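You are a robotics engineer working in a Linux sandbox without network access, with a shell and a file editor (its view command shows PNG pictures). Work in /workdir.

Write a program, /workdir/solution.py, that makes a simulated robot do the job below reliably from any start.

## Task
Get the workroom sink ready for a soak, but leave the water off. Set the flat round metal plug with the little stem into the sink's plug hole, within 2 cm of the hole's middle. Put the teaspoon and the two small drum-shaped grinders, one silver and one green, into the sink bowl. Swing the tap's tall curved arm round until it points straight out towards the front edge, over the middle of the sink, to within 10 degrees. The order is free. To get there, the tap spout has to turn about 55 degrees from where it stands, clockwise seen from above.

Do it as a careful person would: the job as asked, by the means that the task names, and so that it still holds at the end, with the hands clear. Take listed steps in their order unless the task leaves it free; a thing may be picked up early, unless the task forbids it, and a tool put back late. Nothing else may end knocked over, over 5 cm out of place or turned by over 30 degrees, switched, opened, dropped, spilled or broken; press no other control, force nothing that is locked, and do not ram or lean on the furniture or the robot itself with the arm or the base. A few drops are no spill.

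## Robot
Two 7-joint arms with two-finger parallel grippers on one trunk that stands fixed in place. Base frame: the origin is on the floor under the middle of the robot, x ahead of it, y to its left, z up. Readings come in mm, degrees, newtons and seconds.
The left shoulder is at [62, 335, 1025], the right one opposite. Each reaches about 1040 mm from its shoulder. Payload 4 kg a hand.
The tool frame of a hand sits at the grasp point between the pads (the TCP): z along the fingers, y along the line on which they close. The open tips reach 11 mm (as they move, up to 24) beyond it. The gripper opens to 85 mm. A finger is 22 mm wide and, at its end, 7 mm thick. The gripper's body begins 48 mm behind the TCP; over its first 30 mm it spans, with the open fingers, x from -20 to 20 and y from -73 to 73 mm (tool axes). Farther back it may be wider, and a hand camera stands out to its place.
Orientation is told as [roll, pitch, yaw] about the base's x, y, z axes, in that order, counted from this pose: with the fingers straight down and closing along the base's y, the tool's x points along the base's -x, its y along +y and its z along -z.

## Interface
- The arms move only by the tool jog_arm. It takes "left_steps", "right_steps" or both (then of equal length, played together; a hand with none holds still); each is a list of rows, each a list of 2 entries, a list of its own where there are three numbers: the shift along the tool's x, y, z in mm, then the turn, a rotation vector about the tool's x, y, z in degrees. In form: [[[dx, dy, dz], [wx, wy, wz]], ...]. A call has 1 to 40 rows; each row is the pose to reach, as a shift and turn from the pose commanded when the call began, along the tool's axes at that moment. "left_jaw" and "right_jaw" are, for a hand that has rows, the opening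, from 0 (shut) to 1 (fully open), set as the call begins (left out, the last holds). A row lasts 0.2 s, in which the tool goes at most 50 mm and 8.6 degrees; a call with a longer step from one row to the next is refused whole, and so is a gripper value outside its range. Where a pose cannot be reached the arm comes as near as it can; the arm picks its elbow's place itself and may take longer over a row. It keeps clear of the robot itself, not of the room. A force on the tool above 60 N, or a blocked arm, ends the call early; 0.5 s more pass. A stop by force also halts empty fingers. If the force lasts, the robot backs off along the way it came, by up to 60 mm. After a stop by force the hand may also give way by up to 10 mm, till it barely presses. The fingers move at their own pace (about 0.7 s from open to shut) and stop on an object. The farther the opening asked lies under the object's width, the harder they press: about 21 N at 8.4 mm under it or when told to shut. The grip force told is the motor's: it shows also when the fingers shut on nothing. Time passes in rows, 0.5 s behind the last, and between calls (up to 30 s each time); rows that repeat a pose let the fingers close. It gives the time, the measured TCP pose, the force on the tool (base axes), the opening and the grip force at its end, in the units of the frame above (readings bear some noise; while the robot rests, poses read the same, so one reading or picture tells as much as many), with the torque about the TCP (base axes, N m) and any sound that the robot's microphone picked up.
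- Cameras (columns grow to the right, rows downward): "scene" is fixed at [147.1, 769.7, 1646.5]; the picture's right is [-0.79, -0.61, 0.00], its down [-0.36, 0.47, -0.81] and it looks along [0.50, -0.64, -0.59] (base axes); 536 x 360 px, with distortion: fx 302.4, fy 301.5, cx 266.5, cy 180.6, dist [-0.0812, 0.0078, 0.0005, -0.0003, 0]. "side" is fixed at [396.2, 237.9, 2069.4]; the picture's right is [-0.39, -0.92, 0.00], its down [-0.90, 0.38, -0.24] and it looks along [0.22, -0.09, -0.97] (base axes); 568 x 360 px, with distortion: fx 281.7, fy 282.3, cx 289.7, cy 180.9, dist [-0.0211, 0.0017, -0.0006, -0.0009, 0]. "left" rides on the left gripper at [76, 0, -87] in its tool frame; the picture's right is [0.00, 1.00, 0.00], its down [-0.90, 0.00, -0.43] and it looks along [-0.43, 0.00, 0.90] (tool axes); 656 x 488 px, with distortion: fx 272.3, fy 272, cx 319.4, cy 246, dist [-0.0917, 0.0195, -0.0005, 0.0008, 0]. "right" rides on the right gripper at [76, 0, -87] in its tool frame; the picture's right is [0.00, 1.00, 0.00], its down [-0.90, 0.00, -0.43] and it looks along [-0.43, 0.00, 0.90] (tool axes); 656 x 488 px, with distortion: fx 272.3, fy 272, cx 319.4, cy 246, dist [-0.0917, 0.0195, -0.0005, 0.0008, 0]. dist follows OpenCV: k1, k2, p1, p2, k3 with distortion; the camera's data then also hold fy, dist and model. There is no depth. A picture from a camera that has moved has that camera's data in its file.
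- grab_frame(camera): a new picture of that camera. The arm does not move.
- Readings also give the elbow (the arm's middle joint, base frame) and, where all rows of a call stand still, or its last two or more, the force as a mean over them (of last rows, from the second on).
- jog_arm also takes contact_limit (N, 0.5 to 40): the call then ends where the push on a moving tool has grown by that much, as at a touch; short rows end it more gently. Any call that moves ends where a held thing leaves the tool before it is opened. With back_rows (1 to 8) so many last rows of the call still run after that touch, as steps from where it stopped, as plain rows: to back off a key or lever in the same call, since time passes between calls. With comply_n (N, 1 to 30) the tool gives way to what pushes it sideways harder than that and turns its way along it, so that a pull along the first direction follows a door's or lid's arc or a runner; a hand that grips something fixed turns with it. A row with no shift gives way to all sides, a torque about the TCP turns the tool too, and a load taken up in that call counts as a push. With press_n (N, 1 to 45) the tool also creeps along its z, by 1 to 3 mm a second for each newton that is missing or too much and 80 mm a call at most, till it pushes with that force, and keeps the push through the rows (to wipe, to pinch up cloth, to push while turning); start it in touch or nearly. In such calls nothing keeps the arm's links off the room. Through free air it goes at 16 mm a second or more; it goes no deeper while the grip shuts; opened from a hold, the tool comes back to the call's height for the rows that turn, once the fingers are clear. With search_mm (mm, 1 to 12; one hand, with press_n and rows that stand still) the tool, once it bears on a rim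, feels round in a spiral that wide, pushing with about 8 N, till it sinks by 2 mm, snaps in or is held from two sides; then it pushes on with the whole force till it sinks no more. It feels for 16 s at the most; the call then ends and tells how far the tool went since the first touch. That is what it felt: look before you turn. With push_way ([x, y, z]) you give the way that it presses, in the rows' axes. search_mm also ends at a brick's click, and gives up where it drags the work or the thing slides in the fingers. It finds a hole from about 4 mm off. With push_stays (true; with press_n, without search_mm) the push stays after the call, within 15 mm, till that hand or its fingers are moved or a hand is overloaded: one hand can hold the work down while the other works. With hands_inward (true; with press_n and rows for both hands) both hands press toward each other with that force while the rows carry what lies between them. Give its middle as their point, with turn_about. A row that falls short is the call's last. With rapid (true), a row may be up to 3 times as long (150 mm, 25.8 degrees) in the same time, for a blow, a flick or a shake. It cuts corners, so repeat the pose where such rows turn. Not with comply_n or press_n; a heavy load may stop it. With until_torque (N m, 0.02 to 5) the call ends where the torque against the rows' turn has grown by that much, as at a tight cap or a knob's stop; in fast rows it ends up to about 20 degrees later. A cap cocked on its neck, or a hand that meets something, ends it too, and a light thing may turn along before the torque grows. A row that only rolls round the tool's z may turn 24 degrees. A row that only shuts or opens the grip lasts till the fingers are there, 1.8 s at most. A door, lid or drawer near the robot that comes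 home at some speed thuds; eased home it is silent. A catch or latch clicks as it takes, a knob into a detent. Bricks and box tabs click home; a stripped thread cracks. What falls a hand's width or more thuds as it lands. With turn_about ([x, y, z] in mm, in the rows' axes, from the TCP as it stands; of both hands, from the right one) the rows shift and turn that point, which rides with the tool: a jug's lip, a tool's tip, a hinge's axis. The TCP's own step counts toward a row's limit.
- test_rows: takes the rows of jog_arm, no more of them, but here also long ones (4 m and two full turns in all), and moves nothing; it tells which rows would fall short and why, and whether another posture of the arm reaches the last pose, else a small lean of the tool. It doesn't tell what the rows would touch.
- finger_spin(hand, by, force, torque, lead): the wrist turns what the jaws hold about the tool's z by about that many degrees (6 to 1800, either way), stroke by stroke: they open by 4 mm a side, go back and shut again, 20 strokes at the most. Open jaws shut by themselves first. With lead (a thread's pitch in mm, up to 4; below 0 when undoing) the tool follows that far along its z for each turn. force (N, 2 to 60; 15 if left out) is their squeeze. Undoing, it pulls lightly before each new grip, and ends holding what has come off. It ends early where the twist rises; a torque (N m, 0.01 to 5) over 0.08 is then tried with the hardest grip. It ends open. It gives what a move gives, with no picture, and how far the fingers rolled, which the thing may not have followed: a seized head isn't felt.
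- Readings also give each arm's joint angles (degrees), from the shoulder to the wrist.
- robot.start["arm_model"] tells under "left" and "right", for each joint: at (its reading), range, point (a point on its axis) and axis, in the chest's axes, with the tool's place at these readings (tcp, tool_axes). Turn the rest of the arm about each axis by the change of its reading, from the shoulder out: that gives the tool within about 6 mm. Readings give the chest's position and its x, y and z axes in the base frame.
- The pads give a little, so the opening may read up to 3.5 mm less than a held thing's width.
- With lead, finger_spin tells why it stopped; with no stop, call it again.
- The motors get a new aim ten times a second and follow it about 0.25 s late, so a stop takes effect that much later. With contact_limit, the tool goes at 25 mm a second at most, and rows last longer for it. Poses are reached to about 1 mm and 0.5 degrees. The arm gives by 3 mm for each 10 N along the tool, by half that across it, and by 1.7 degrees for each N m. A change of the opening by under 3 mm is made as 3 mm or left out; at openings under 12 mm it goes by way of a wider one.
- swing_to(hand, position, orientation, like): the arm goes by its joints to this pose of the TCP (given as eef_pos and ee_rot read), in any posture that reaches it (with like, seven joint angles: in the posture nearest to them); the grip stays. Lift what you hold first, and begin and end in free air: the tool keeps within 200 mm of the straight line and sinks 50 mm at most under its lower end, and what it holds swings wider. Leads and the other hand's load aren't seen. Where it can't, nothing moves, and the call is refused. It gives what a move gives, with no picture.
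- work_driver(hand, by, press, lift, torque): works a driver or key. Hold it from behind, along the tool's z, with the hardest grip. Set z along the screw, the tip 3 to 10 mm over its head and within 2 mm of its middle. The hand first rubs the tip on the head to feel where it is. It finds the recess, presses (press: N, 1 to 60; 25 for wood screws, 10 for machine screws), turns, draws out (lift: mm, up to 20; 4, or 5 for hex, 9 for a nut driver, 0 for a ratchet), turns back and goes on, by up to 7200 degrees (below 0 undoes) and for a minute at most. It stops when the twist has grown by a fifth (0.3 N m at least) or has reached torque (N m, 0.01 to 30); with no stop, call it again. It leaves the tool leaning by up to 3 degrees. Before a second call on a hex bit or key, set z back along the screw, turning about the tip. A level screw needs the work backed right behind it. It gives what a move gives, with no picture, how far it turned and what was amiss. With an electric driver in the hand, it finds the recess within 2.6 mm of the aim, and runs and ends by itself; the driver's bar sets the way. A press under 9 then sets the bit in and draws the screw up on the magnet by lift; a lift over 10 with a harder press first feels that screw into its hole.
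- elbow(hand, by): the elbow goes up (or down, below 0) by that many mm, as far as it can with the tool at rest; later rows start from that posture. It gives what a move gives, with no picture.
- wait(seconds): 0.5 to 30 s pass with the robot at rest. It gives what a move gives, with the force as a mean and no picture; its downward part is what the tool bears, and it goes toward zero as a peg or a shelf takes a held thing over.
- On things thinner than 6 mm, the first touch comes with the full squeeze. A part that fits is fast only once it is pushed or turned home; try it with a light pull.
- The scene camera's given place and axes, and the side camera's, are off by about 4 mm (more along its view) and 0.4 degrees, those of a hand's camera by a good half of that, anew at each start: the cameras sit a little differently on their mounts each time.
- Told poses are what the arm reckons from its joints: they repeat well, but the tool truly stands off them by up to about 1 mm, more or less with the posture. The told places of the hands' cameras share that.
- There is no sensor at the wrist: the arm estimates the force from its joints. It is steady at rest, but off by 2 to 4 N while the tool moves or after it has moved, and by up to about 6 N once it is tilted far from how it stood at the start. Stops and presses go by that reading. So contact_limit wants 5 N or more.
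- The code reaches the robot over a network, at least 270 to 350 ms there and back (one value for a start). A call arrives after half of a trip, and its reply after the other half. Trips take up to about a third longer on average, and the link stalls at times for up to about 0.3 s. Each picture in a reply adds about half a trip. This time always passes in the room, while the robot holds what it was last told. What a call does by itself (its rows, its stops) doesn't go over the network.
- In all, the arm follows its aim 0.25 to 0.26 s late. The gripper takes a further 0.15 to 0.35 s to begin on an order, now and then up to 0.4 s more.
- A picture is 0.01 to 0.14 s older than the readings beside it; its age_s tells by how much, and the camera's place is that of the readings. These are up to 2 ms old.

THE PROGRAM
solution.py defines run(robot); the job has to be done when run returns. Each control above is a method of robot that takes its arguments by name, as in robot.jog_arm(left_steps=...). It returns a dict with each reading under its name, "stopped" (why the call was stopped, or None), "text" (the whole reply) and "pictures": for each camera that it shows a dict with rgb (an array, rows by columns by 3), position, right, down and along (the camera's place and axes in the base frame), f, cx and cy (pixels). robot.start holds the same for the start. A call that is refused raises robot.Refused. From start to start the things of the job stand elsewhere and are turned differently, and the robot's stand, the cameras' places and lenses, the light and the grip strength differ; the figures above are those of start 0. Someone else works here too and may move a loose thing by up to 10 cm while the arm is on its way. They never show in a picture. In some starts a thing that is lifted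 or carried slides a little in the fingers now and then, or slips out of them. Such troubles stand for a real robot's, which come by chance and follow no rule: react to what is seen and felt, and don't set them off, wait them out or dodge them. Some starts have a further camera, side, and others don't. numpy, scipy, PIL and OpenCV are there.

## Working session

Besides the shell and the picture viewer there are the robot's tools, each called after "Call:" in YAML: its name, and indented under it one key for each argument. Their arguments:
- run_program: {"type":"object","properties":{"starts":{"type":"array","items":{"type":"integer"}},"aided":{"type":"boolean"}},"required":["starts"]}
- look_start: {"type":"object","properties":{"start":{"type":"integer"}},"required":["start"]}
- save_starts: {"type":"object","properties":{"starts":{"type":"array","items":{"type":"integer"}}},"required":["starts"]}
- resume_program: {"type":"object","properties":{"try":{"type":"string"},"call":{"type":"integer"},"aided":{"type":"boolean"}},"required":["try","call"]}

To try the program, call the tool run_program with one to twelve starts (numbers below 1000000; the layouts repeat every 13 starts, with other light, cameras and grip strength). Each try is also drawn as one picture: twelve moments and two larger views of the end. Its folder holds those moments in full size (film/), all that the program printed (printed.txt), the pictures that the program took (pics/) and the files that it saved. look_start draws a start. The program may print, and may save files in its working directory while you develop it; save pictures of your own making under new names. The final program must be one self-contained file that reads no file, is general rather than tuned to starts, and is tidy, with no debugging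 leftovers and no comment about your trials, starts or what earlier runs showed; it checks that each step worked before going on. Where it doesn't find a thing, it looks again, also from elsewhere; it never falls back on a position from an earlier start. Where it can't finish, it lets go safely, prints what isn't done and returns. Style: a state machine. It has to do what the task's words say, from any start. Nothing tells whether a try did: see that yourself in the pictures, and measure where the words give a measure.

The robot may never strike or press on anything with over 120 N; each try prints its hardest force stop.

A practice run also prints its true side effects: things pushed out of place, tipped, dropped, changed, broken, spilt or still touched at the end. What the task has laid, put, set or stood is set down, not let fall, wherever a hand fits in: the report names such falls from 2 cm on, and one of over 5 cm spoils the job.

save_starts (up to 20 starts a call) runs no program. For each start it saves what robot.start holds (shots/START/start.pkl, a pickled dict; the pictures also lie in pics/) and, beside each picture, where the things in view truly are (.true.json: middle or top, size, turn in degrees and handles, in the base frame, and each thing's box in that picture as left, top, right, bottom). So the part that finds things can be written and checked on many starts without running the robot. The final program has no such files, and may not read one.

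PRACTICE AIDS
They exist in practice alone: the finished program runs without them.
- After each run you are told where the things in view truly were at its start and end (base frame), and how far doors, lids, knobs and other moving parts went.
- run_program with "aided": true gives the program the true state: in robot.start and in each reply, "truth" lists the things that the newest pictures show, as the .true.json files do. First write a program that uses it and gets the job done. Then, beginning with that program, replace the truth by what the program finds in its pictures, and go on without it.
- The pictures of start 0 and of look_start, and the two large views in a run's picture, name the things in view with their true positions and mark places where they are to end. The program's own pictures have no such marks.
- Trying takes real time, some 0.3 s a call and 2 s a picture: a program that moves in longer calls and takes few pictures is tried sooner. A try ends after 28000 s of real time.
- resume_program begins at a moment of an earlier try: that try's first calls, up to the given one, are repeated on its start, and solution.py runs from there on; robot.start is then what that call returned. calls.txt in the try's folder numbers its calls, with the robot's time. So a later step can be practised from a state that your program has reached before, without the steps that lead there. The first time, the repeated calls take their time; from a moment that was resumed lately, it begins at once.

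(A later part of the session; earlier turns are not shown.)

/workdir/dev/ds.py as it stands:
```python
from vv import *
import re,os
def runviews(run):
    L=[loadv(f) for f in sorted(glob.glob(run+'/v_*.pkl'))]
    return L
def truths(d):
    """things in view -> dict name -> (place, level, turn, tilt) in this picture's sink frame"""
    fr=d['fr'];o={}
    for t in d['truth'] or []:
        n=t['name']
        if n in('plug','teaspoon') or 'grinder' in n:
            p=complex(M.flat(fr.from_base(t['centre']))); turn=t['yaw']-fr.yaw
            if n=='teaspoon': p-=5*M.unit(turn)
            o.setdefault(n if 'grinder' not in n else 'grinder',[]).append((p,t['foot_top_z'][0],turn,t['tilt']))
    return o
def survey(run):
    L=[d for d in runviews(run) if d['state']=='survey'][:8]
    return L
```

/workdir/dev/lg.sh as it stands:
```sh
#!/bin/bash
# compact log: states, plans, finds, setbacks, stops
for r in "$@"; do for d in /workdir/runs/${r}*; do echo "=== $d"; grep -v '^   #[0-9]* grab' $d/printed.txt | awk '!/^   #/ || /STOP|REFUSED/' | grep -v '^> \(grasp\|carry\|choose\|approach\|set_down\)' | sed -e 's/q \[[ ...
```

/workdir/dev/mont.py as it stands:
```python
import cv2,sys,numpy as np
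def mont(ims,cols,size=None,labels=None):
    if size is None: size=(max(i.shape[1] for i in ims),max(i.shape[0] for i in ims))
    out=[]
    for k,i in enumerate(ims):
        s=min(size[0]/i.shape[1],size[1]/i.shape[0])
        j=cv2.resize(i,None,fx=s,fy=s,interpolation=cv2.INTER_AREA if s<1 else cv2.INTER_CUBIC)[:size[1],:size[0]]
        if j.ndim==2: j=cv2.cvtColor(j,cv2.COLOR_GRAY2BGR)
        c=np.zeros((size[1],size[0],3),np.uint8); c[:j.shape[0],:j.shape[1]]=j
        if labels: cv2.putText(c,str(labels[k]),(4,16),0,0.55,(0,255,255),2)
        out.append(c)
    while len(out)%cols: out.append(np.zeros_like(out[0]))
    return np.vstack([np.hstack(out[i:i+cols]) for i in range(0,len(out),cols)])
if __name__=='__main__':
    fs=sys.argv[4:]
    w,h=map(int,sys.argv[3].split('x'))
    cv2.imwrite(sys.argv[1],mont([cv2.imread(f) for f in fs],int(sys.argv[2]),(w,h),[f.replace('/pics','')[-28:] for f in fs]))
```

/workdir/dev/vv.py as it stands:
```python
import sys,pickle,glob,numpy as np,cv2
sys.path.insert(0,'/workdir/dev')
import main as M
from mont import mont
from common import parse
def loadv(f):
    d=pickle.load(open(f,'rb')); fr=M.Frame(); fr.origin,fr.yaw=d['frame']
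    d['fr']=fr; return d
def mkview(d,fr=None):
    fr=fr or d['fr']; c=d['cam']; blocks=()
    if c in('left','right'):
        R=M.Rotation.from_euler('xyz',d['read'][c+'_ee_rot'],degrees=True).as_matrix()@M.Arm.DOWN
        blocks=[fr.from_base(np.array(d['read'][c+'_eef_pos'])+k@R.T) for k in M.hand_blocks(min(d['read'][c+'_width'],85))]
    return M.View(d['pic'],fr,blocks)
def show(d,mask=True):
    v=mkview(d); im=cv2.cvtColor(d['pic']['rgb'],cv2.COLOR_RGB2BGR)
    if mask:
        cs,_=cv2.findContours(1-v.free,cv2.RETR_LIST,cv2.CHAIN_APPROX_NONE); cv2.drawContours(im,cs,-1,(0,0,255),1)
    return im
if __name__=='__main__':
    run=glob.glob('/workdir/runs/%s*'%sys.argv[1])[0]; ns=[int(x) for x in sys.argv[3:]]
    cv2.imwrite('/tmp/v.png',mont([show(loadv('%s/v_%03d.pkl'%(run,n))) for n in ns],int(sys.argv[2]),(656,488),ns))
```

```bash
cd /workdir && dev/lg.sh 008_start11 008_start12 008_start13 | head -220
```

```text
=== /workdir/runs/008_start11
> find_sink 
      find ['SINK_SHAPE'] n 1 z 910.0 score 0.28 at (357.4+904j) off (-342.6+904j) turn 53.5
      find ['SINK_SHAPE'] n 1 z 910.0 score 0.31 at (792.6-210j) off (92.6-210j) turn -7.1
      find ['SINK_SHAPE'] n 1 z 910.0 score 0.57 at (792.8-194.9j) off (92.8-194.9j) turn -6.9
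      find ['SINK_SHAPE'] n 1 z 910.0 score 0.84 at (790.4-197.1j) off (90.4-197.1j) turn -6.5
      find ['SINK_SHAPE'] n 1 z 910.0 score 0.71 at (5.4-6.1j) off (5.4-6.1j) turn -0.2
      find ['DRAIN_SHAPE'] n 1 z 740.0 score 0.76 at (33-0.2j) off (3-0.2j) turn 0.0
   frame (798-204.3j) -6.71
> survey 
      find ['PLUG'] n 8 z 910.0 score 0.57 at (164.4+392j) off (164.4+392j) turn 0.0
      find ['GRINDER'] n 8 z 910.0 score 0.48 at (-181.6+322.6j) off (-181.6+322.6j) turn 0.0
      find ['GRINDER'] n 8 z 910.0 score 0.73 at (-86.6-351.7j) off (-86.6-351.7j) turn 0.0
      find ['SPOON'] n 8 z 910.0 score 0.58 at (-219.6-552.1j) off (-219.6-552.1j) turn 79.6
    plug True (164+392j) 0
    silver grinder True (-182+323j) 0
    green grinder True (-87-352j) 0
    teaspoon True (-220-552j) 80
   plan plug cost 27.0 left [155.0, 392.0, 943.0, -3.0, 52.0] [24.0, 7.0, 773.0, -48.0, 52.0] 740.0 cpu 0.0
      find ['PLUG'] n 1 z 910.0 score 0.59 at (160.6+392j) off (-3.8-0j) turn 0.0
   #33 t76 jog_arm l n=31 sag 1 pose [102.7, 341.8, 1000.3, -10.1, 52.3] F [-0.4, 1.0, 0.2] w 0.0 g 16 STOP  6 (left hand): the held thing left the tool; the commanded pose is now the measur
carry:  6 (left hand): the held thing left the tool; the commanded pose is now the measured one
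> recover plug
> search plug
      find ['PLUG'] n 2 z 910.0 score 0.50 at (132.7+371.4j) off (30+29.6j) turn 0.0
      find ['PLUG'] n 2 z 740.0 score -0.00 at (-152.3+86.8j) off (-255-255j) turn 0.0
   plan plug cost 17.3 left [123.0, 372.0, 943.0, -4.0, 48.0] [23.0, 6.0, 773.0, -38.0, 48.0] 740.0 cpu 0.0
      find ['PLUG'] n 1 z 910.0 score 0.64 at (131+371.4j) off (-1.7+0j) turn 0.0
   #49 t112 jog_arm l n=9 sag 12 mit=7.00 pose [23.8, 6.4, 773.2, -38.0, 48.3] F [2.3, 2.8, 0.6] w 20.0 g 20 STOP  9 (left hand): the force on the tool changed by as much as was asked; the c
      find ['PLUG'] n 1 z 740.0 score 0.36 at (32.5-0.5j) off (2.5-0.5j) turn 0.0
   plan silver grinder cost 4.1 right [-183.0, 321.0, 939.0, 45.0, 20.0] [-56.0, 99.0, 769.0, 25.0, 20.0] 740.0 cpu 0.7
      find ['GRINDER'] n 1 z 910.0 score 0.55 at (-186.4+323.4j) off (-4.8+0.8j) turn 0.0
   #62 t149 jog_arm r n=10 sag 17 mit=7.00 pose [-56.3, 99.0, 778.0, 25.4, 20.0] F [-0.8, -0.7, -1.7] w 52.7 g 19 STOP  10 (right hand): the force on the tool changed by as much as was asked
   #63 t150 jog_arm r n=3 sag 17 mit=7.00 pose [-56.0, 99.4, 777.8, 25.3, 20.2] F [-1.1, -0.9, -1.7] w 52.7 g 19 STOP  3 (right hand): the force on the tool changed by as much as was asked; 
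      find ['GRINDER'] n 1 z 740.0 score 0.63 at (-52.7+100.6j) off (2.3+0.6j) turn 0.0
   plan green grinder cost 4.1 right [-88.0, -351.0, 939.0, -13.0, 16.0] [-56.0, -100.0, 769.0, 10.0, 16.0] 740.0 cpu 0.7
      find ['GRINDER'] n 1 z 910.0 score 0.76 at (-88.3-352.7j) off (-1.7-1j) turn 0.0
   #75 t180 jog_arm r n=9 sag 15 mit=7.00 pose [-54.9, -99.5, 769.1, 9.8, 16.0] F [-0.4, -1.2, -0.3] w 53.3 g 20 STOP  9 (right hand): the force on the tool changed by as much as was asked; 
      find ['GRINDER'] n 1 z 740.0 score 0.67 at (-55.7-98.8j) off (-0.7+1.2j) turn 0.0
   plan teaspoon cost 16.3 right [-218.0, -545.0, 938.0, -100.0, 20.0] [64.0, -103.0, 768.0, 28.0, 20.0] 740.0 cpu 0.7
      find ['SPOON'] n 1 z 910.0 score 0.56 at (-277.6-596.6j) off (-58-44.6j) turn 84.0
   plan teaspoon cost 16.0 right [-277.0, -590.0, 938.0, -91.0, 20.0] [64.0, -103.0, 768.0, 28.0, 20.0] 740.0 cpu 0.6
      find ['SPOON'] n 1 z 910.0 score 0.50 at (-276-596.8j) off (1.6-0.1j) turn 82.5
   #93 t224 jog_arm r n=10 sag 23 mit=7.00 pose [63.8, -103.4, 766.7, 28.1, 20.1] F [-0.4, -2.5, 1.3] w 6.5 g 19 STOP  10 (right hand): the force on the tool changed by as much as was asked;
      find ['SPOON'] n 1 z 740.0 score 0.44 at (73.3-97.6j) off (3.3+2.4j) turn 206.9
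> check_plug teaspoon
      find ['PLUG'] n 1 z 740.0 score 0.27 at (29.6+3.9j) off (-2.9+4.4j) turn 0.0
> search plug
      find ['PLUG'] n 2 z 910.0 score 0.00 at (220.5+161.5j) off (188+162j) turn 0.0
      find ['PLUG'] n 2 z 740.0 score 0.27 at (27.2+2.9j) off (-5.3+3.4j) turn 0.0
      find ['PLUG'] n 2 z 910.0 score 0.00 at (272+14j) off (192+14j) turn 0.0
      find ['PLUG'] n 2 z 740.0 score 0.23 at (28+2.7j) off (-52+2.7j) turn 0.0
      find ['PLUG'] n 2 z 910.0 score -0.00 at (-405-255j) off (-255-255j) turn 0.0
      find ['PLUG'] n 2 z 740.0 score 0.12 at (33.6+2.4j) off (183.6+2.4j) turn 0.0
      find ['PLUG'] n 2 z 910.0 score 0.10 at (210-496j) off (130-96j) turn 0.0
      find ['PLUG'] n 2 z 740.0 score -0.00 at (-175-655j) off (-255-255j) turn 0.0
      find ['PLUG'] n 2 z 910.0 score 0.01 at (-115+534j) off (-195+134j) turn 0.0
      find ['PLUG'] n 2 z 740.0 score -0.00 at (-175+145j) off (-255-255j) turn 0.0
      find ['PLUG'] n 2 z 910.0 score 0.00 at (-405-655j) off (-255-255j) turn 0.0
      find ['PLUG'] n 2 z 740.0 score -0.00 at (-405-655j) off (-255-255j) turn 0.0
      find ['PLUG'] n 2 z 910.0 score -0.00 at (-405+145j) off (-255-255j) turn 0.0
      find ['PLUG'] n 2 z 740.0 score -0.00 at (-405+145j) off (-255-255j) turn 0.0
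      find ['PLUG'] n 2 z 910.0 score -0.00 at (-175-955j) off (-255-255j) turn 0.0
      find ['PLUG'] n 2 z 740.0 score -0.00 at (-175-955j) off (-255-255j) turn 0.0
      find ['PLUG'] n 2 z 910.0 score 0.01 at (-112+814j) off (-192+114j) turn 0.0
      find ['PLUG'] n 2 z 740.0 score 0.00 at (-175+445j) off (-255-255j) turn 0.0
      find ['PLUG'] n 2 z 910.0 score 0.01 at (-30-618j) off (120+82j) turn 0.0
      find ['PLUG'] n 2 z 740.0 score -0.00 at (-405-955j) off (-255-255j) turn 0.0
      find ['PLUG'] n 2 z 910.0 score 0.01 at (-92+891.9j) off (58+191.9j) turn 0.0
      find ['PLUG'] n 2 z 740.0 score 0.00 at (-405+445j) off (-255-255j) turn 0.0
> check_spout plug
      spout (0.5788079459683599, 55.5)
> turn_spout plug
      TEXT ['right hand out of reach, approached as far as the arm can: row 1']
      TEXT ['right hand out of reach, approached as far as the arm can: row 6 (row 6: joint 1 at its end (1 is at the shoulder); short by 5.0 mm and 0.0 degrees)']
turn spout: the spout is not between the fingers
> recover plug
> check_spout plug
      TEXT ['right hand out of reach, approached as far as the arm can: row 1']
      spout (0.5514927603244894, 56.5)
> turn_spout plug
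      TEXT ['right hand out of reach, approached as far as the arm can: row 5 (row 5: joint 1 at its end (1 is at the shoulder); short by 14.0 mm and 2.0 degrees)']
turn spout: the right arm fell short of its pose
> recover plug
      TEXT ['right hand out of reach, approached as far as the arm can: row 5 (row 5: joint 1 at its end (1 is at the shoulder); short by 14.0 mm and 0.0 degrees)']
recover: the right arm fell short of its pose
> recover plug
      TEXT ['right hand out of reach, approached as far as the arm can: row 1 (row 1: joint 1 at its end (1 is at the shoulder); short by 5.0 mm and 0.0 degrees)']
recover: the right arm fell short of its pose
> recover plug
      TEXT ['right hand out of reach, approached as far as the arm can: row 1 (row 1: joint 1 at its end (1 is at the shoulder); short by 8.0 mm and 0.0 degrees)']
recover: the right arm fell short of its pose
> recover plug
      TEXT ['right hand out of reach, approached as far as the arm can: row 1 (row 1: joint 1 at its end (1 is at the shoulder); short by 7.0 mm and 0.0 degrees)']
recover: the right arm fell short of its pose
> recover plug
      TEXT ['right hand out of reach, approached as far as the arm can: row 1 (row 1: joint 1 at its end (1 is at the shoulder); short by 7.0 mm and 0.0 degrees)']
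recover: the right arm fell short of its pose
> recover plug
      TEXT ['right hand out of reach, approached as far as the arm can: row 1 (row 1: joint 1 at its end (1 is at the shoulder); short by 7.0 mm and 0.0 degrees)']
recover: the right arm fell short of its pose
> recover plug
      TEXT ['right hand out of reach, approached as far as the arm can: row 1 (row 1: joint 1 at its end (1 is at the shoulder); short by 7.0 mm and 0.0 degrees)']
recover: the right arm fell short of its pose
> recover plug
      TEXT ['right hand out of reach, approached as far as the arm can: row 1 (row 1: joint 1 at its end (1 is at the shoulder); short by 7.0 mm and 0.0 degrees)']
recover: the right arm fell short of its pose
> recover plug
      TEXT ['right hand out of reach, approached as far as the arm can: row 1 (row 1: joint 1 at its end (1 is at the shoulder); short by 7.0 mm and 0.0 degrees)']
recover: the right arm fell short of its pose
> recover plug
      TEXT ['right hand out of reach, approached as far as the arm can: row 1 (row 1: joint 1 at its end (1 is at the shoulder); short by 7.0 mm and 1.0 degrees)']
recover: the right arm fell short of its pose
> recover plug
      TEXT ['right hand out of reach, approached as far as the arm can: row 1 (row 1: joint 1 at its end (1 is at the shoulder); short by 9.0 mm and 1.0 degrees)']
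recover: the right arm fell short of its pose
> recover plug
      TEXT ['right hand out of reach, approached as far as the arm can: row 1 (row 1: joint 1 at its end (1 is at the shoulder); short by 9.0 mm and 1.0 degrees)']
recover: the right arm fell short of its pose
> recover plug
      TEXT ['right hand out of reach, approached as far as the arm can: row 1 (row 1: joint 1 at its end (1 is at the shoulder); short by 9.0 mm and 1.0 degrees)']
recover: the right arm fell short of its pose
> recover plug
      TEXT ['right hand out of reach, approached as far as the arm can: row 1 (row 1: joint 1 at its end (1 is at the shoulder); short by 9.0 mm and 1.0 degrees)']
recover: the right arm fell short of its pose
> recover plug
      TEXT ['right hand out of reach, approached as far as the arm can: row 1 (row 1: joint 1 at its end (1 is at the shoulder); short by 9.0 mm and 1.0 degrees)']
recover: the right arm fell short of its pose
> recover plug
      TEXT ['right hand out of reach, approached as far as the arm can: row 1 (row 1: joint 1 at its end (1 is at the shoulder); short by 9.0 mm and 1.0 degrees)']
recover: the right arm fell short of its pose
> recover plug
      TEXT ['right hand out of reach, approached as far as the arm can: row 1 (row 1: joint 1 at its end (1 is at the shoulder); short by 9.0 mm and 1.0 degrees)']
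recover: the right arm fell short of its pose
> recover plug
      TEXT ['right hand out of reach, approached as far as the arm can: row 1 (row 1: joint 1 at its end (1 is at the shoulder); short by 9.0 mm and 1.0 degrees)']
recover: the right arm fell short of its pose
> recover plug
      TEXT ['right hand out of reach, approached as far as the arm can: row 1 (row 1: joint 1 at its end (1 is at the shoulder); short by 9.0 mm and 0.0 degrees)']
recover: the right arm fell short of its pose
> recover plug
      TEXT ['right hand out of reach, approached as far as the arm can: row 1 (row 1: joint 1 at its end (1 is at the shoulder); short by 9.0 mm and 0.0 degrees)']
recover: the right arm fell short of its pose
> recover plug
      TEXT ['right hand out of reach, approached as far as the arm can: row 1 (row 1: joint 1 at its end (1 is at the shoulder); short by 10.0 mm and 1.0 degrees)']
recover: the right arm fell short of its pose
> recover plug
      TEXT ['right hand out of reach, approached as far as the arm can: row 1 (row 1: joint 1 at its end (1 is at the shoulder); short by 10.0 mm and 1.0 degrees)']
recover: the right arm fell short of its pose
> finish plug
Not done: the plug is not seen in its place; the spout is not seen to point to the front
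=== /workdir/runs/008_start12
> find_sink 
      find ['SINK_SHAPE'] n 1 z 910.0 score 0.32 at (773.3+197j) off (73.3+197j) turn -3.6
      find ['SINK_SHAPE'] n 1 z 910.0 score 0.27 at (598.4-620.8j) off (-101.6-620.8j) turn -2.2
      find ['SINK_SHAPE'] n 1 z 910.0 score 0.83 at (779+201.9j) off (79+201.9j) turn -3.2
      find ['SINK_SHAPE'] n 1 z 910.0 score 0.87 at (782.4+194j) off (82.4+194j) turn -2.9
      find ['SINK_SHAPE'] n 1 z 910.0 score 0.72 at (-2.5+0.2j) off (-2.5+0.2j) turn -0.3
      find ['DRAIN_SHAPE'] n 1 z 740.0 score 0.74 at (33.3-0j) off (3.3-0j) turn 0.0
   frame (783.2+194.1j) -3.28
> survey 
      find ['PLUG'] n 8 z 910.0 score 0.25 at (114.3+311.8j) off (114.3+311.8j) turn 0.0
      find ['GRINDER'] n 8 z 910.0 score 0.47 at (-256.2+434.1j) off (-256.2+434.1j) turn 0.0
      find ['GRINDER'] n 8 z 910.0 score 0.57 at (63.8-532.8j) off (63.8-532.8j) turn 0.0
      find ['SPOON'] n 8 z 910.0 score 0.38 at (-104.4-427.5j) off (-104.4-427.5j) turn 340.0
    plug False 0j 0
    silver grinder True (-256+434j) 0
    green grinder True (64-533j) 0
    teaspoon True (-104-427j) 340
> search plug
      find ['PLUG'] n 2 z 910.0 score 0.01 at (-178+184j) off (-178+184j) turn 0.0
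      find ['PLUG'] n 2 z 740.0 score 0.22 at (20+9.4j) off (20+9.4j) turn 0.0
      find ['PLUG'] n 2 z 910.0 score 0.04 at (248+183.5j) off (168+183.5j) turn 0.0
      find ['PLUG'] n 2 z 740.0 score 0.14 at (32-10j) off (-48-10j) turn 0.0
      find ['PLUG'] n 2 z 910.0 score 0.00 at (-290-164j) off (-140-164j) turn 0.0
      find ['PLUG'] n 2 z 740.0 score 0.33 at (14.4-10j) off (164.4-10j) turn 0.0
   plan plug cost 5.2 left [9.0, -9.0, 776.0, -8.0, 20.0] [25.0, 1.0, 776.0, -7.0, 20.0] 740.0 cpu 0.0
      find ['PLUG'] n 1 z 740.0 score 0.26 at (29.2+7.1j) off (14.8+17.1j) turn 0.0
> search plug
      find ['PLUG'] n 2 z 910.0 score 0.00 at (190.4-32j) off (176-22j) turn 0.0
      find ['PLUG'] n 2 z 740.0 score 0.21 at (22.4+9j) off (8+19j) turn 0.0
      find ['PLUG'] n 2 z 910.0 score 0.04 at (248+186.7j) off (168+186.7j) turn 0.0
      find ['PLUG'] n 2 z 740.0 score 0.14 at (22+8j) off (-58+8j) turn 0.0
      find ['PLUG'] n 2 z 910.0 score 0.01 at (-290-168j) off (-140-168j) turn 0.0
      find ['PLUG'] n 2 z 740.0 score 0.32 at (14.9-10.1j) off (164.9-10.1j) turn 0.0
   plan plug cost 5.2 left [10.0, -9.0, 776.0, -8.0, 20.0] [25.0, 1.0, 776.0, -7.0, 20.0] 740.0 cpu 0.0
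      find ['PLUG'] n 1 z 740.0 score 0.25 at (30.7+6.4j) off (15.7+16.5j) turn 0.0
> search plug
      find ['PLUG'] n 2 z 910.0 score 0.00 at (196.9-60.1j) off (182-50j) turn 0.0
      find ['PLUG'] n 2 z 740.0 score 0.18 at (22.9+9.9j) off (8+20j) turn 0.0
      find ['PLUG'] n 2 z 910.0 score 0.04 at (248+191j) off (168+191j) turn 0.0
      find ['PLUG'] n 2 z 740.0 score 0.12 at (22+8j) off (-58+8j) turn 0.0
      find ['PLUG'] n 2 z 910.0 score 0.01 at (-290-164.8j) off (-140-164.8j) turn 0.0
      find ['PLUG'] n 2 z 740.0 score 0.31 at (15.2-10.3j) off (165.2-10.3j) turn 0.0
   plan plug cost 5.2 left [10.0, -10.0, 776.0, -8.0, 20.0] [25.0, 1.0, 776.0, -7.0, 20.0] 740.0 cpu 0.0
      find ['PLUG'] n 1 z 740.0 score 0.24 at (31.7+6.2j) off (16.5+16.5j) turn 0.0
> search plug
      find ['PLUG'] n 2 z 910.0 score 0.01 at (-174.8+171.7j) off (-190+182j) turn 0.0
      find ['PLUG'] n 2 z 740.0 score 0.18 at (23.2+9.7j) off (8+20j) turn 0.0
      find ['PLUG'] n 2 z 910.0 score 0.02 at (248.3+184.4j) off (168.3+184.4j) turn 0.0
      find ['PLUG'] n 2 z 740.0 score 0.14 at (34.1+8.1j) off (-45.9+8.1j) turn 0.0
      find ['PLUG'] n 2 z 910.0 score 0.00 at (-290-168j) off (-140-168j) turn 0.0
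      find ['PLUG'] n 2 z 740.0 score 0.31 at (15.1-10j) off (165.1-10j) turn 0.0
   plan plug cost 5.2 left [10.0, -9.0, 776.0, -8.0, 20.0] [25.0, 1.0, 776.0, -7.0, 20.0] 740.0 cpu 0.0
      find ['PLUG'] n 1 z 740.0 score 0.24 at (31.4+6.5j) off (16.3+16.5j) turn 0.0
   plan silver grinder cost 4.1 left [-257.0, 433.0, 939.0, 35.0, 16.0] [-56.0, -100.0, 769.0, -16.0, 16.0] 740.0 cpu 0.6
      find ['GRINDER'] n 1 z 910.0 score 0.35 at (-222.6+381.6j) off (33.5-52.4j) turn 0.0
   plan silver grinder cost 4.1 left [-224.0, 381.0, 939.0, 29.0, 16.0] [-56.0, -100.0, 769.0, -16.0, 16.0] 740.0 cpu 0.6
      find ['GRINDER'] n 1 z 910.0 score 0.65 at (-223+366.8j) off (-0.4-14.8j) turn 0.0
   plan silver grinder cost 4.1 left [-224.0, 366.0, 939.0, 28.0, 16.0] [-56.0, -100.0, 769.0, -16.0, 16.0] 740.0 cpu 0.6
      find ['GRINDER'] n 1 z 910.0 score 0.66 at (-223+367j) off (0.1+0.2j) turn 0.0
   #94 t177 jog_arm l n=9 sag -3 mit=7.00 pose [-55.3, -99.9, 768.7, -16.2, 16.0] F [-0.2, 0.4, 1.9] w 53.6 g 42 STOP  9 (left hand): the force on the tool changed by as much as was asked; t
      find ['GRINDER'] n 1 z 740.0 score 0.62 at (-50.5-98.5j) off (4.5+1.5j) turn 0.0
   plan green grinder cost 10.7 right [62.0, -530.0, 939.0, -57.0, 44.0] [-56.0, 72.0, 769.0, 65.0, 44.0] 740.0 cpu 0.6
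      find ['GRINDER'] n 1 z 910.0 score 0.61 at (63.5-531.4j) off (-0.4+1.4j) turn 0.0
      find ['GRINDER'] n 1 z 740.0 score 0.67 at (-52.6+75.7j) off (2.4+0.7j) turn 0.0
   plan teaspoon cost 16.8 left [-112.0, -425.0, 938.0, -20.0, 32.0] [63.0, 103.0, 768.0, -20.0, 32.0] 740.0 cpu 0.6
      find ['SPOON'] n 1 z 910.0 score 0.67 at (-101.7-425.8j) off (2.8+1.6j) turn 341.6
   #126 t269 jog_arm l n=10 sag 19 mit=7.00 pose [63.8, 102.4, 766.2, -19.9, 32.2] F [0.0, 1.1, 1.1] w 6.5 g 41 STOP  10 (left hand): the force on the tool changed by as much as was asked; t
      find ['SPOON'] n 1 z 740.0 score 0.52 at (67.2+102.8j) off (-2.8+2.8j) turn 338.3
```

```bash
cd /workdir && cat dev/fake.py; ls runs/008_start12 | head -80
```

```text
"""Kinematic stand-in for the robot, to test the planner and the state machine offline."""
import sys,io,contextlib,glob
from ds import *
from common import load,truth,frame
class Refused(Exception): pass
_clutter=[None]
def clutter():
    if _clutter[0] is None:
        L=survey('/workdir/runs/007_start3'); views=[mkview(d) for d in L]; room=M.Room(); ths=[]
        for d in L:
            for k,v in truths(d).items():
                for x in v: ths.append(M.Thing(k,{'plug':M.PLUG,'grinder':M.GRINDER,'teaspoon':M.SPOON}[k],place=x[0],turn=x[2]))
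        _map(room,views,ths); _clutter[0]=room.clutter
    return _clutter[0]
_map=M.Room.map_clutter
class Fake:
    Refused=Refused
    def __init__(s,n,moves=None):
        s.start=load(n); s.T=truth(n); s.b,s.a=frame(s.T); s.r={k:v for k,v in s.start.items() if k.startswith(('left_','right_'))}
        s.fr=M.Frame(); s.fr.move(complex(*s.b),np.degrees(s.a)); s.spout=55.; s.held=None; s.calls=0; s.minbend=99; s.rows=0
        s.things={}
        for name,k in (('plug','plug'),('silver grinder','silver'),('green grinder','green'),('teaspoon','spoon')):
            t=s.T[k]['yaw']-s.fr.yaw; p=complex(M.flat(s.fr.from_base(s.T[k]['centre'])))
            s.things[name]=[p+(moves or {}).get(name,(0,0))[0],t+(moves or {}).get(name,(0,0))[1],910.]
    def reply(s): s.calls+=1; return dict(s.r,stopped=None,text='')
    def setpose(s,h,p,R):
        s.r[h+'_eef_pos']=np.array(p); s.r[h+'_ee_rot']=M.Rotation.from_matrix(R@M.Arm.DOWN).as_euler('xyz',degrees=True)
        arm=[a for a in s.job.arms if a.name==h][0]; s.job.link.readings={**s.job.link.readings,**s.r}
        P=arm.posture(arm.pose); s.r[h+'_elbow']=s.job.frame.to_base(P[1]); s.minbend=min(s.minbend,P[2])
    def swing_to(s,hand,position,orientation,like):
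        s.setpose(hand,position,M.Rotation.from_euler('xyz',orientation,degrees=True).as_matrix()@M.Arm.DOWN); s.r[hand+'_joint angles']=like; return s.reply()
    def elbow(s,**k): return s.reply()
    def grab_frame(s,camera): return dict(s.reply(),pictures={camera:s.start['pictures'][camera]})
    def jog_arm(s,contact_limit=None,**k):
        h='left' if 'left_steps' in k else 'right'; rows=np.array(k[h+'_steps'],float); assert len(rows)<=40,len(rows)
        s.rows+=len(rows)
        d=np.diff(np.r_[np.zeros((1,2,3)),rows],axis=0); assert M.norm(d[:,0]).max()<=50
        Rs=M.Rotation.from_rotvec(np.r_[np.zeros((1,3)),rows[:,1]],degrees=True); assert np.degrees((Rs[:-1].inv()*Rs[1:]).magnitude()).max()<=8.6
        R=M.Rotation.from_euler('xyz',s.r[h+'_ee_rot'],degrees=True).as_matrix()@M.Arm.DOWN; p0=np.array(s.r[h+'_eef_pos'])
        for row,Q in zip(rows,Rs[1:]): s.setpose(h,p0+R@row[0],R@Q.as_matrix())
        tcp=s.fr.from_base(s.r[h+'_eef_pos']); arm=[a for a in s.job.arms if a.name==h][0]
        if h+'_jaw' in k:
            w=k[h+'_jaw']*85; s.r[h+'_grip_force']=0
            if w==0:
                if tcp[2]>1080: s.held='spout'; w=22.4
                else:
                    s.held=min(s.things,key=lambda n:abs(s.things[n][0]-M.flat(tcp))); s.off=s.things[s.held][0]-M.flat(tcp)
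                    w={'plug':20,'teaspoon':7}.get(s.held,53.5)
                s.r[h+'_grip_force']=21
            elif s.held=='spout': s.spout=np.angle(M.TAP-M.flat(tcp)-3,deg=True); s.held=None
            elif s.held: s.things[s.held]=[s.job.plan.spot,arm.pose[3],910. if tcp[2]>880 else 740.]; s.held=None
            s.r[h+'_width']=w
        return s.reply()
def simulate(n,moves=None,verbose=False):
    C=clutter(); r=Fake(n,moves); j=M.Job(r); r.job=j; log=[]
    def find(views,shape,level,around,span,cell,turns=(0.,),allowed=None):
        if shape is M.SINK_SHAPE: return M.Match(0.9,complex(M.flat(j.frame.from_base(np.r_[r.b,0]))),r.fr.yaw-j.frame.yaw)
        if shape is M.DRAIN_SHAPE: return M.Match(0.9,M.DRAIN,0)
        p,t,l=r.things[cur[0].name]
        ok=l==level and shape is {'plug':M.PLUG,'teaspoon':M.SPOON}.get(cur[0].name,M.GRINDER).shape and abs((p-around).real)<=span.real and abs((p-around).imag)<=span.imag
        return M.Match(0.8*ok,p,t)
    cur=[None]; sight=j.locate
    def sg(thing,*a,**k): cur[0]=thing; return sight(thing,*a,**k)
    j.locate=sg; M.find=find; M.find_spout=lambda v:(0.5,r.spout)
    def mc(self,views,things): self.clutter=C; log.append('views %d'%len(views))
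    M.Room.map_clutter=mc
    tr=j.planner.transfer
    def transfer(th,*a,**k):
        p=tr(th,*a,**k); log.append('%s %.0f %s %s->%s'%(th.name,p.cost,p.arm.name[0],p.pick.round().astype(int).tolist(),p.drop.round().astype(int).tolist())); return p
    j.planner.transfer=transfer
    st=j.planner.spout_turn
    def spout_turn(a):
        arm,ps=st(a); log.append('spout %s %s %s bend %.0f'%(arm.name[0],ps[0].round().tolist(),ps[-1].round().tolist(),arm.posture(ps)[2].min())); return arm,ps
    j.planner.spout_turn=spout_turn
    out=io.StringIO()
    with contextlib.redirect_stdout(out): j.run()
    return out.getvalue().strip(),log,r
if __name__=='__main__':
    for n in map(int,sys.argv[1:]) if sys.argv[1:] else range(13):
        out,log,r=simulate(n); print(n,'calls',r.calls,'rows',r.rows,'minbend %.0f'%r.minbend,out[:300]); print('    '+'\n    '.join(log[:12]),flush=True)
calls.txt
film
film.png
pics
printed.txt
solution.py
v_002.pkl
v_004.pkl
v_005.pkl
v_006.pkl
v_008.pkl
v_010.pkl
v_012.pkl
v_014.pkl
v_016.pkl
v_019.pkl
v_021.pkl
v_023.pkl
v_025.pkl
v_028.pkl
v_030.pkl
v_032.pkl
v_034.pkl
v_036.pkl
v_038.pkl
v_040.pkl
v_042.pkl
v_044.pkl
v_046.pkl
v_048.pkl
v_050.pkl
v_052.pkl
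v_054.pkl
v_056.pkl
v_058.pkl
v_060.pkl
v_062.pkl
v_064.pkl
v_066.pkl
v_068.pkl
v_070.pkl
v_072.pkl
v_074.pkl
v_076.pkl
v_078.pkl
v_080.pkl
v_082.pkl
v_084.pkl
v_086.pkl
v_088.pkl
v_098.pkl
v_101.pkl
v_113.pkl
v_116.pkl
v_130.pkl
v_132.pkl
v_134.pkl
v_136.pkl
v_138.pkl
v_140.pkl
v_142.pkl
v_145.pkl
v_147.pkl
v_150.pkl
v_152.pkl
v_154.pkl
v_166.pkl
v_168.pkl
v_170.pkl
v_172.pkl
v_174.pkl
v_176.pkl
v_178.pkl
v_180.pkl
v_182.pkl
v_184.pkl
v_187.pkl
v_189.pkl
v_192.pkl
v_194.pkl
```

```bash
cd /workdir && dev/lg.sh 008_start12 | tail -n +88 | cut -c1-150 | head -70; dev/lg.sh 008_start13 | cut -c1-150 | head -60
```

```text
      find ['PLUG'] n 2 z 910.0 score 0.00 at (210.8-22.3j) off (180-26j) turn 0.0
      find ['PLUG'] n 2 z 740.0 score 0.26 at (30.8+5.7j) off 2j turn 0.0
      find ['PLUG'] n 2 z 910.0 score 0.04 at (248+187.6j) off (168+187.6j) turn 0.0
      find ['PLUG'] n 2 z 740.0 score 0.23 at (32+6j) off (-48+6j) turn 0.0
      find ['PLUG'] n 2 z 910.0 score 0.02 at (-292-168.1j) off (-142-168.1j) turn 0.0
      find ['PLUG'] n 2 z 740.0 score 0.12 at (20.8+1.6j) off (170.8+1.6j) turn 0.0
      find ['PLUG'] n 2 z 910.0 score 0.00 at (104+552j) off (24+152j) turn 0.0
      find ['PLUG'] n 2 z 740.0 score -0.00 at (-175+145j) off (-255-255j) turn 0.0
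      find ['PLUG'] n 2 z 910.0 score 0.07 at (210-498.5j) off (130-98.5j) turn 0.0
      find ['PLUG'] n 2 z 740.0 score -0.00 at (-175-655j) off (-255-255j) turn 0.0
      find ['PLUG'] n 2 z 910.0 score 0.02 at (-202+238.2j) off (-52-161.8j) turn 0.0
      find ['PLUG'] n 2 z 740.0 score -0.00 at (-405+145j) off (-255-255j) turn 0.0
      find ['PLUG'] n 2 z 910.0 score 0.01 at (12-238j) off (162+162j) turn 0.0
      find ['PLUG'] n 2 z 740.0 score -0.00 at (-405-655j) off (-255-255j) turn 0.0
      find ['PLUG'] n 2 z 910.0 score 0.04 at (-118+586j) off (-198-114j) turn 0.0
      find ['PLUG'] n 2 z 740.0 score 0.00 at (-175+445j) off (-255-255j) turn 0.0
      find ['PLUG'] n 2 z 910.0 score 0.02 at (83.7-522.8j) off (3.7+177.2j) turn 0.0
      find ['PLUG'] n 2 z 740.0 score -0.00 at (-175-955j) off (-255-255j) turn 0.0
      find ['PLUG'] n 2 z 910.0 score 0.00 at (-104+892j) off (46+192j) turn 0.0
      find ['PLUG'] n 2 z 740.0 score -0.00 at (-405+445j) off (-255-255j) turn 0.0
      find ['PLUG'] n 2 z 910.0 score 0.02 at (-38-634j) off (112+66j) turn 0.0
      find ['PLUG'] n 2 z 740.0 score -0.00 at (-405-955j) off (-255-255j) turn 0.0
> check_spout plug
      spout (0.5215040975906352, 56.0)
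> turn_spout plug
> check_spout plug
      spout (0.42071559429235994, 1.5)
> finish plug
Not done: the plug is not seen in its place
=== /workdir/runs/008_start13
> find_sink 
      find ['SINK_SHAPE'] n 1 z 910.0 score 0.29 at (684.4+529.9j) off (-15.6+529.9j) turn 1.1
      find ['SINK_SHAPE'] n 1 z 910.0 score 0.24 at (699.8-707.1j) off (-0.2-707.1j) turn 4.3
      find ['SINK_SHAPE'] n 1 z 910.0 score 0.82 at (848.5+29j) off (148.5+29j) turn 2.0
      find ['SINK_SHAPE'] n 1 z 910.0 score 0.79 at (835.2+26.8j) off (135.2+26.8j) turn 2.4
      find ['SINK_SHAPE'] n 1 z 910.0 score 0.68 at (-5.1+6.4j) off (-5.1+6.4j) turn -0.3
      find ['DRAIN_SHAPE'] n 1 z 740.0 score 0.77 at (31.9-0.5j) off (1.9-0.5j) turn 0.0
   frame (845.1+34.7j) 1.74
> survey 
      find ['PLUG'] n 8 z 910.0 score 0.42 at (-200+374j) off (-200+374j) turn 0.0
      find ['GRINDER'] n 8 z 910.0 score 0.51 at (-268.9+513.4j) off (-268.9+513.4j) turn 0.0
      find ['GRINDER'] n 8 z 910.0 score 0.61 at (60.6-353.4j) off (60.6-353.4j) turn 0.0
      find ['SPOON'] n 8 z 910.0 score 0.62 at (-142.5-448.6j) off (-142.5-448.6j) turn 173.0
    plug True (-200+374j) 0
    silver grinder True (-269+513j) 0
    green grinder True (61-353j) 0
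    teaspoon True (-143-449j) 173
   plan plug cost 9.4 left [-208.0, 377.0, 945.0, -20.0, 32.0] [22.0, 3.0, 775.0, -22.0, 32.0] 740.0 cpu 0.0
      find ['PLUG'] n 1 z 910.0 score 0.59 at (-200.3+373j) off (-0.3-1j) turn 0.0
   #33 t74 jog_arm l n=4 sag 4 pose [-208.0, 375.9, 986.1, -20.2, 32.3] F [-2.5, -0.9, 1.6] w 0.0 g 21 STOP  4 (left hand): the held thing left the to
grasp:  4 (left hand): the held thing left the tool; the commanded pose is now the measured one
> recover plug
> search plug
      find ['PLUG'] n 2 z 910.0 score 0.67 at (-202+369.9j) off (6-6j) turn 0.0
      find ['PLUG'] n 2 z 740.0 score -0.00 at (-463+120.9j) off (-255-255j) turn 0.0
   plan plug cost 9.4 left [-210.0, 373.0, 945.0, -20.0, 32.0] [22.0, 3.0, 775.0, -22.0, 32.0] 740.0 cpu 0.0
      find ['PLUG'] n 1 z 910.0 score 0.61 at (-202+369.4j) off -0.5j turn 0.0
   #49 t109 jog_arm l n=10 sag 2 mit=7.00 pose [23.1, 2.7, 775.3, -22.0, 32.1] F [-2.5, 0.9, 0.7] w 20.0 g 26 STOP  10 (left hand): the force on the t
      find ['PLUG'] n 1 z 740.0 score 0.24 at (29.8+0.5j) off (-0.2+0.5j) turn 0.0
> search plug
      find ['PLUG'] n 2 z 910.0 score 0.00 at (202-68j) off (172-68j) turn 0.0
      find ['PLUG'] n 2 z 740.0 score 0.17 at (35.4+2.9j) off (5.4+2.9j) turn 0.0
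      find ['PLUG'] n 2 z 910.0 score 0.00 at (266+186j) off (186+186j) turn 0.0
      find ['PLUG'] n 2 z 740.0 score 0.14 at (30-0.6j) off (-50-0.6j) turn 0.0
      find ['PLUG'] n 2 z 910.0 score 0.00 at (-312+200j) off (-162+200j) turn 0.0
      find ['PLUG'] n 2 z 740.0 score 0.14 at (36+0j) off (186+0j) turn 0.0
      find ['PLUG'] n 2 z 910.0 score -0.00 at (-175+145j) off (-255-255j) turn 0.0
      find ['PLUG'] n 2 z 740.0 score -0.00 at (-175+145j) off (-255-255j) turn 0.0
      find ['PLUG'] n 2 z 910.0 score -0.00 at (-175-655j) off (-255-255j) turn 0.0
      find ['PLUG'] n 2 z 740.0 score -0.00 at (-175-655j) off (-255-255j) turn 0.0
      find ['PLUG'] n 2 z 910.0 score 0.04 at (-200.1+239.6j) off (-50.1-160.4j) turn 0.0
      find ['PLUG'] n 2 z 740.0 score -0.00 at (-405+145j) off (-255-255j) turn 0.0
      find ['PLUG'] n 2 z 910.0 score 0.08 at (-186-432j) off (-36-32j) turn 0.0
      find ['PLUG'] n 2 z 740.0 score -0.00 at (-405-655j) off (-255-255j) turn 0.0
      find ['PLUG'] n 2 z 910.0 score 0.02 at (-118+594j) off (-198-106j) turn 0.0
      find ['PLUG'] n 2 z 740.0 score 0.00 at (-175+445j) off (-255-255j) turn 0.0
      find ['PLUG'] n 2 z 910.0 score 0.01 at (192-500j) off (112+200j) turn 0.0
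      find ['PLUG'] n 2 z 740.0 score -0.00 at (-175-955j) off (-255-255j) turn 0.0
      find ['PLUG'] n 2 z 910.0 score -0.00 at (-405+445j) off (-255-255j) turn 0.0
      find ['PLUG'] n 2 z 740.0 score -0.00 at (-405+445j) off (-255-255j) turn 0.0
      find ['PLUG'] n 2 z 910.0 score 0.01 at (-284-594j) off (-134+106j) turn 0.0
      find ['PLUG'] n 2 z 740.0 score -0.00 at (-405-955j) off (-255-255j) turn 0.0
   plan silver grinder cost 4.1 left [-270.0, 513.0, 939.0, 21.0, 20.0] [-56.0, 100.0, 769.0, -17.0, 20.0] 740.0 cpu 0.5
      find ['GRINDER'] n 1 z 910.0 score 0.53 at (-270.3+511.1j) off (-1.5-2.2j) turn 0.0
   #114 t247 jog_arm l n=32 sag 3 pose [-220.3, 376.2, 999.9, 7.3, 20.1] F [-1.8, -0.9, 0.6] w 40.7 g 1 STOP  9 (left hand): the held thing left the t
carry:  9 (left hand): the held thing left the tool; the commanded pose is now the measured one
> recover silver grinder
> search silver grinder
      find ['GRINDER'] n 2 z 910.0 score 0.55 at (-233.3+423.6j) off (-13+47.3j) turn 0.0
```

```bash
cd /workdir/dev && python3 vv.py 008_start12 3 10 12 14 16 28 38
```

```text
(no output)
```

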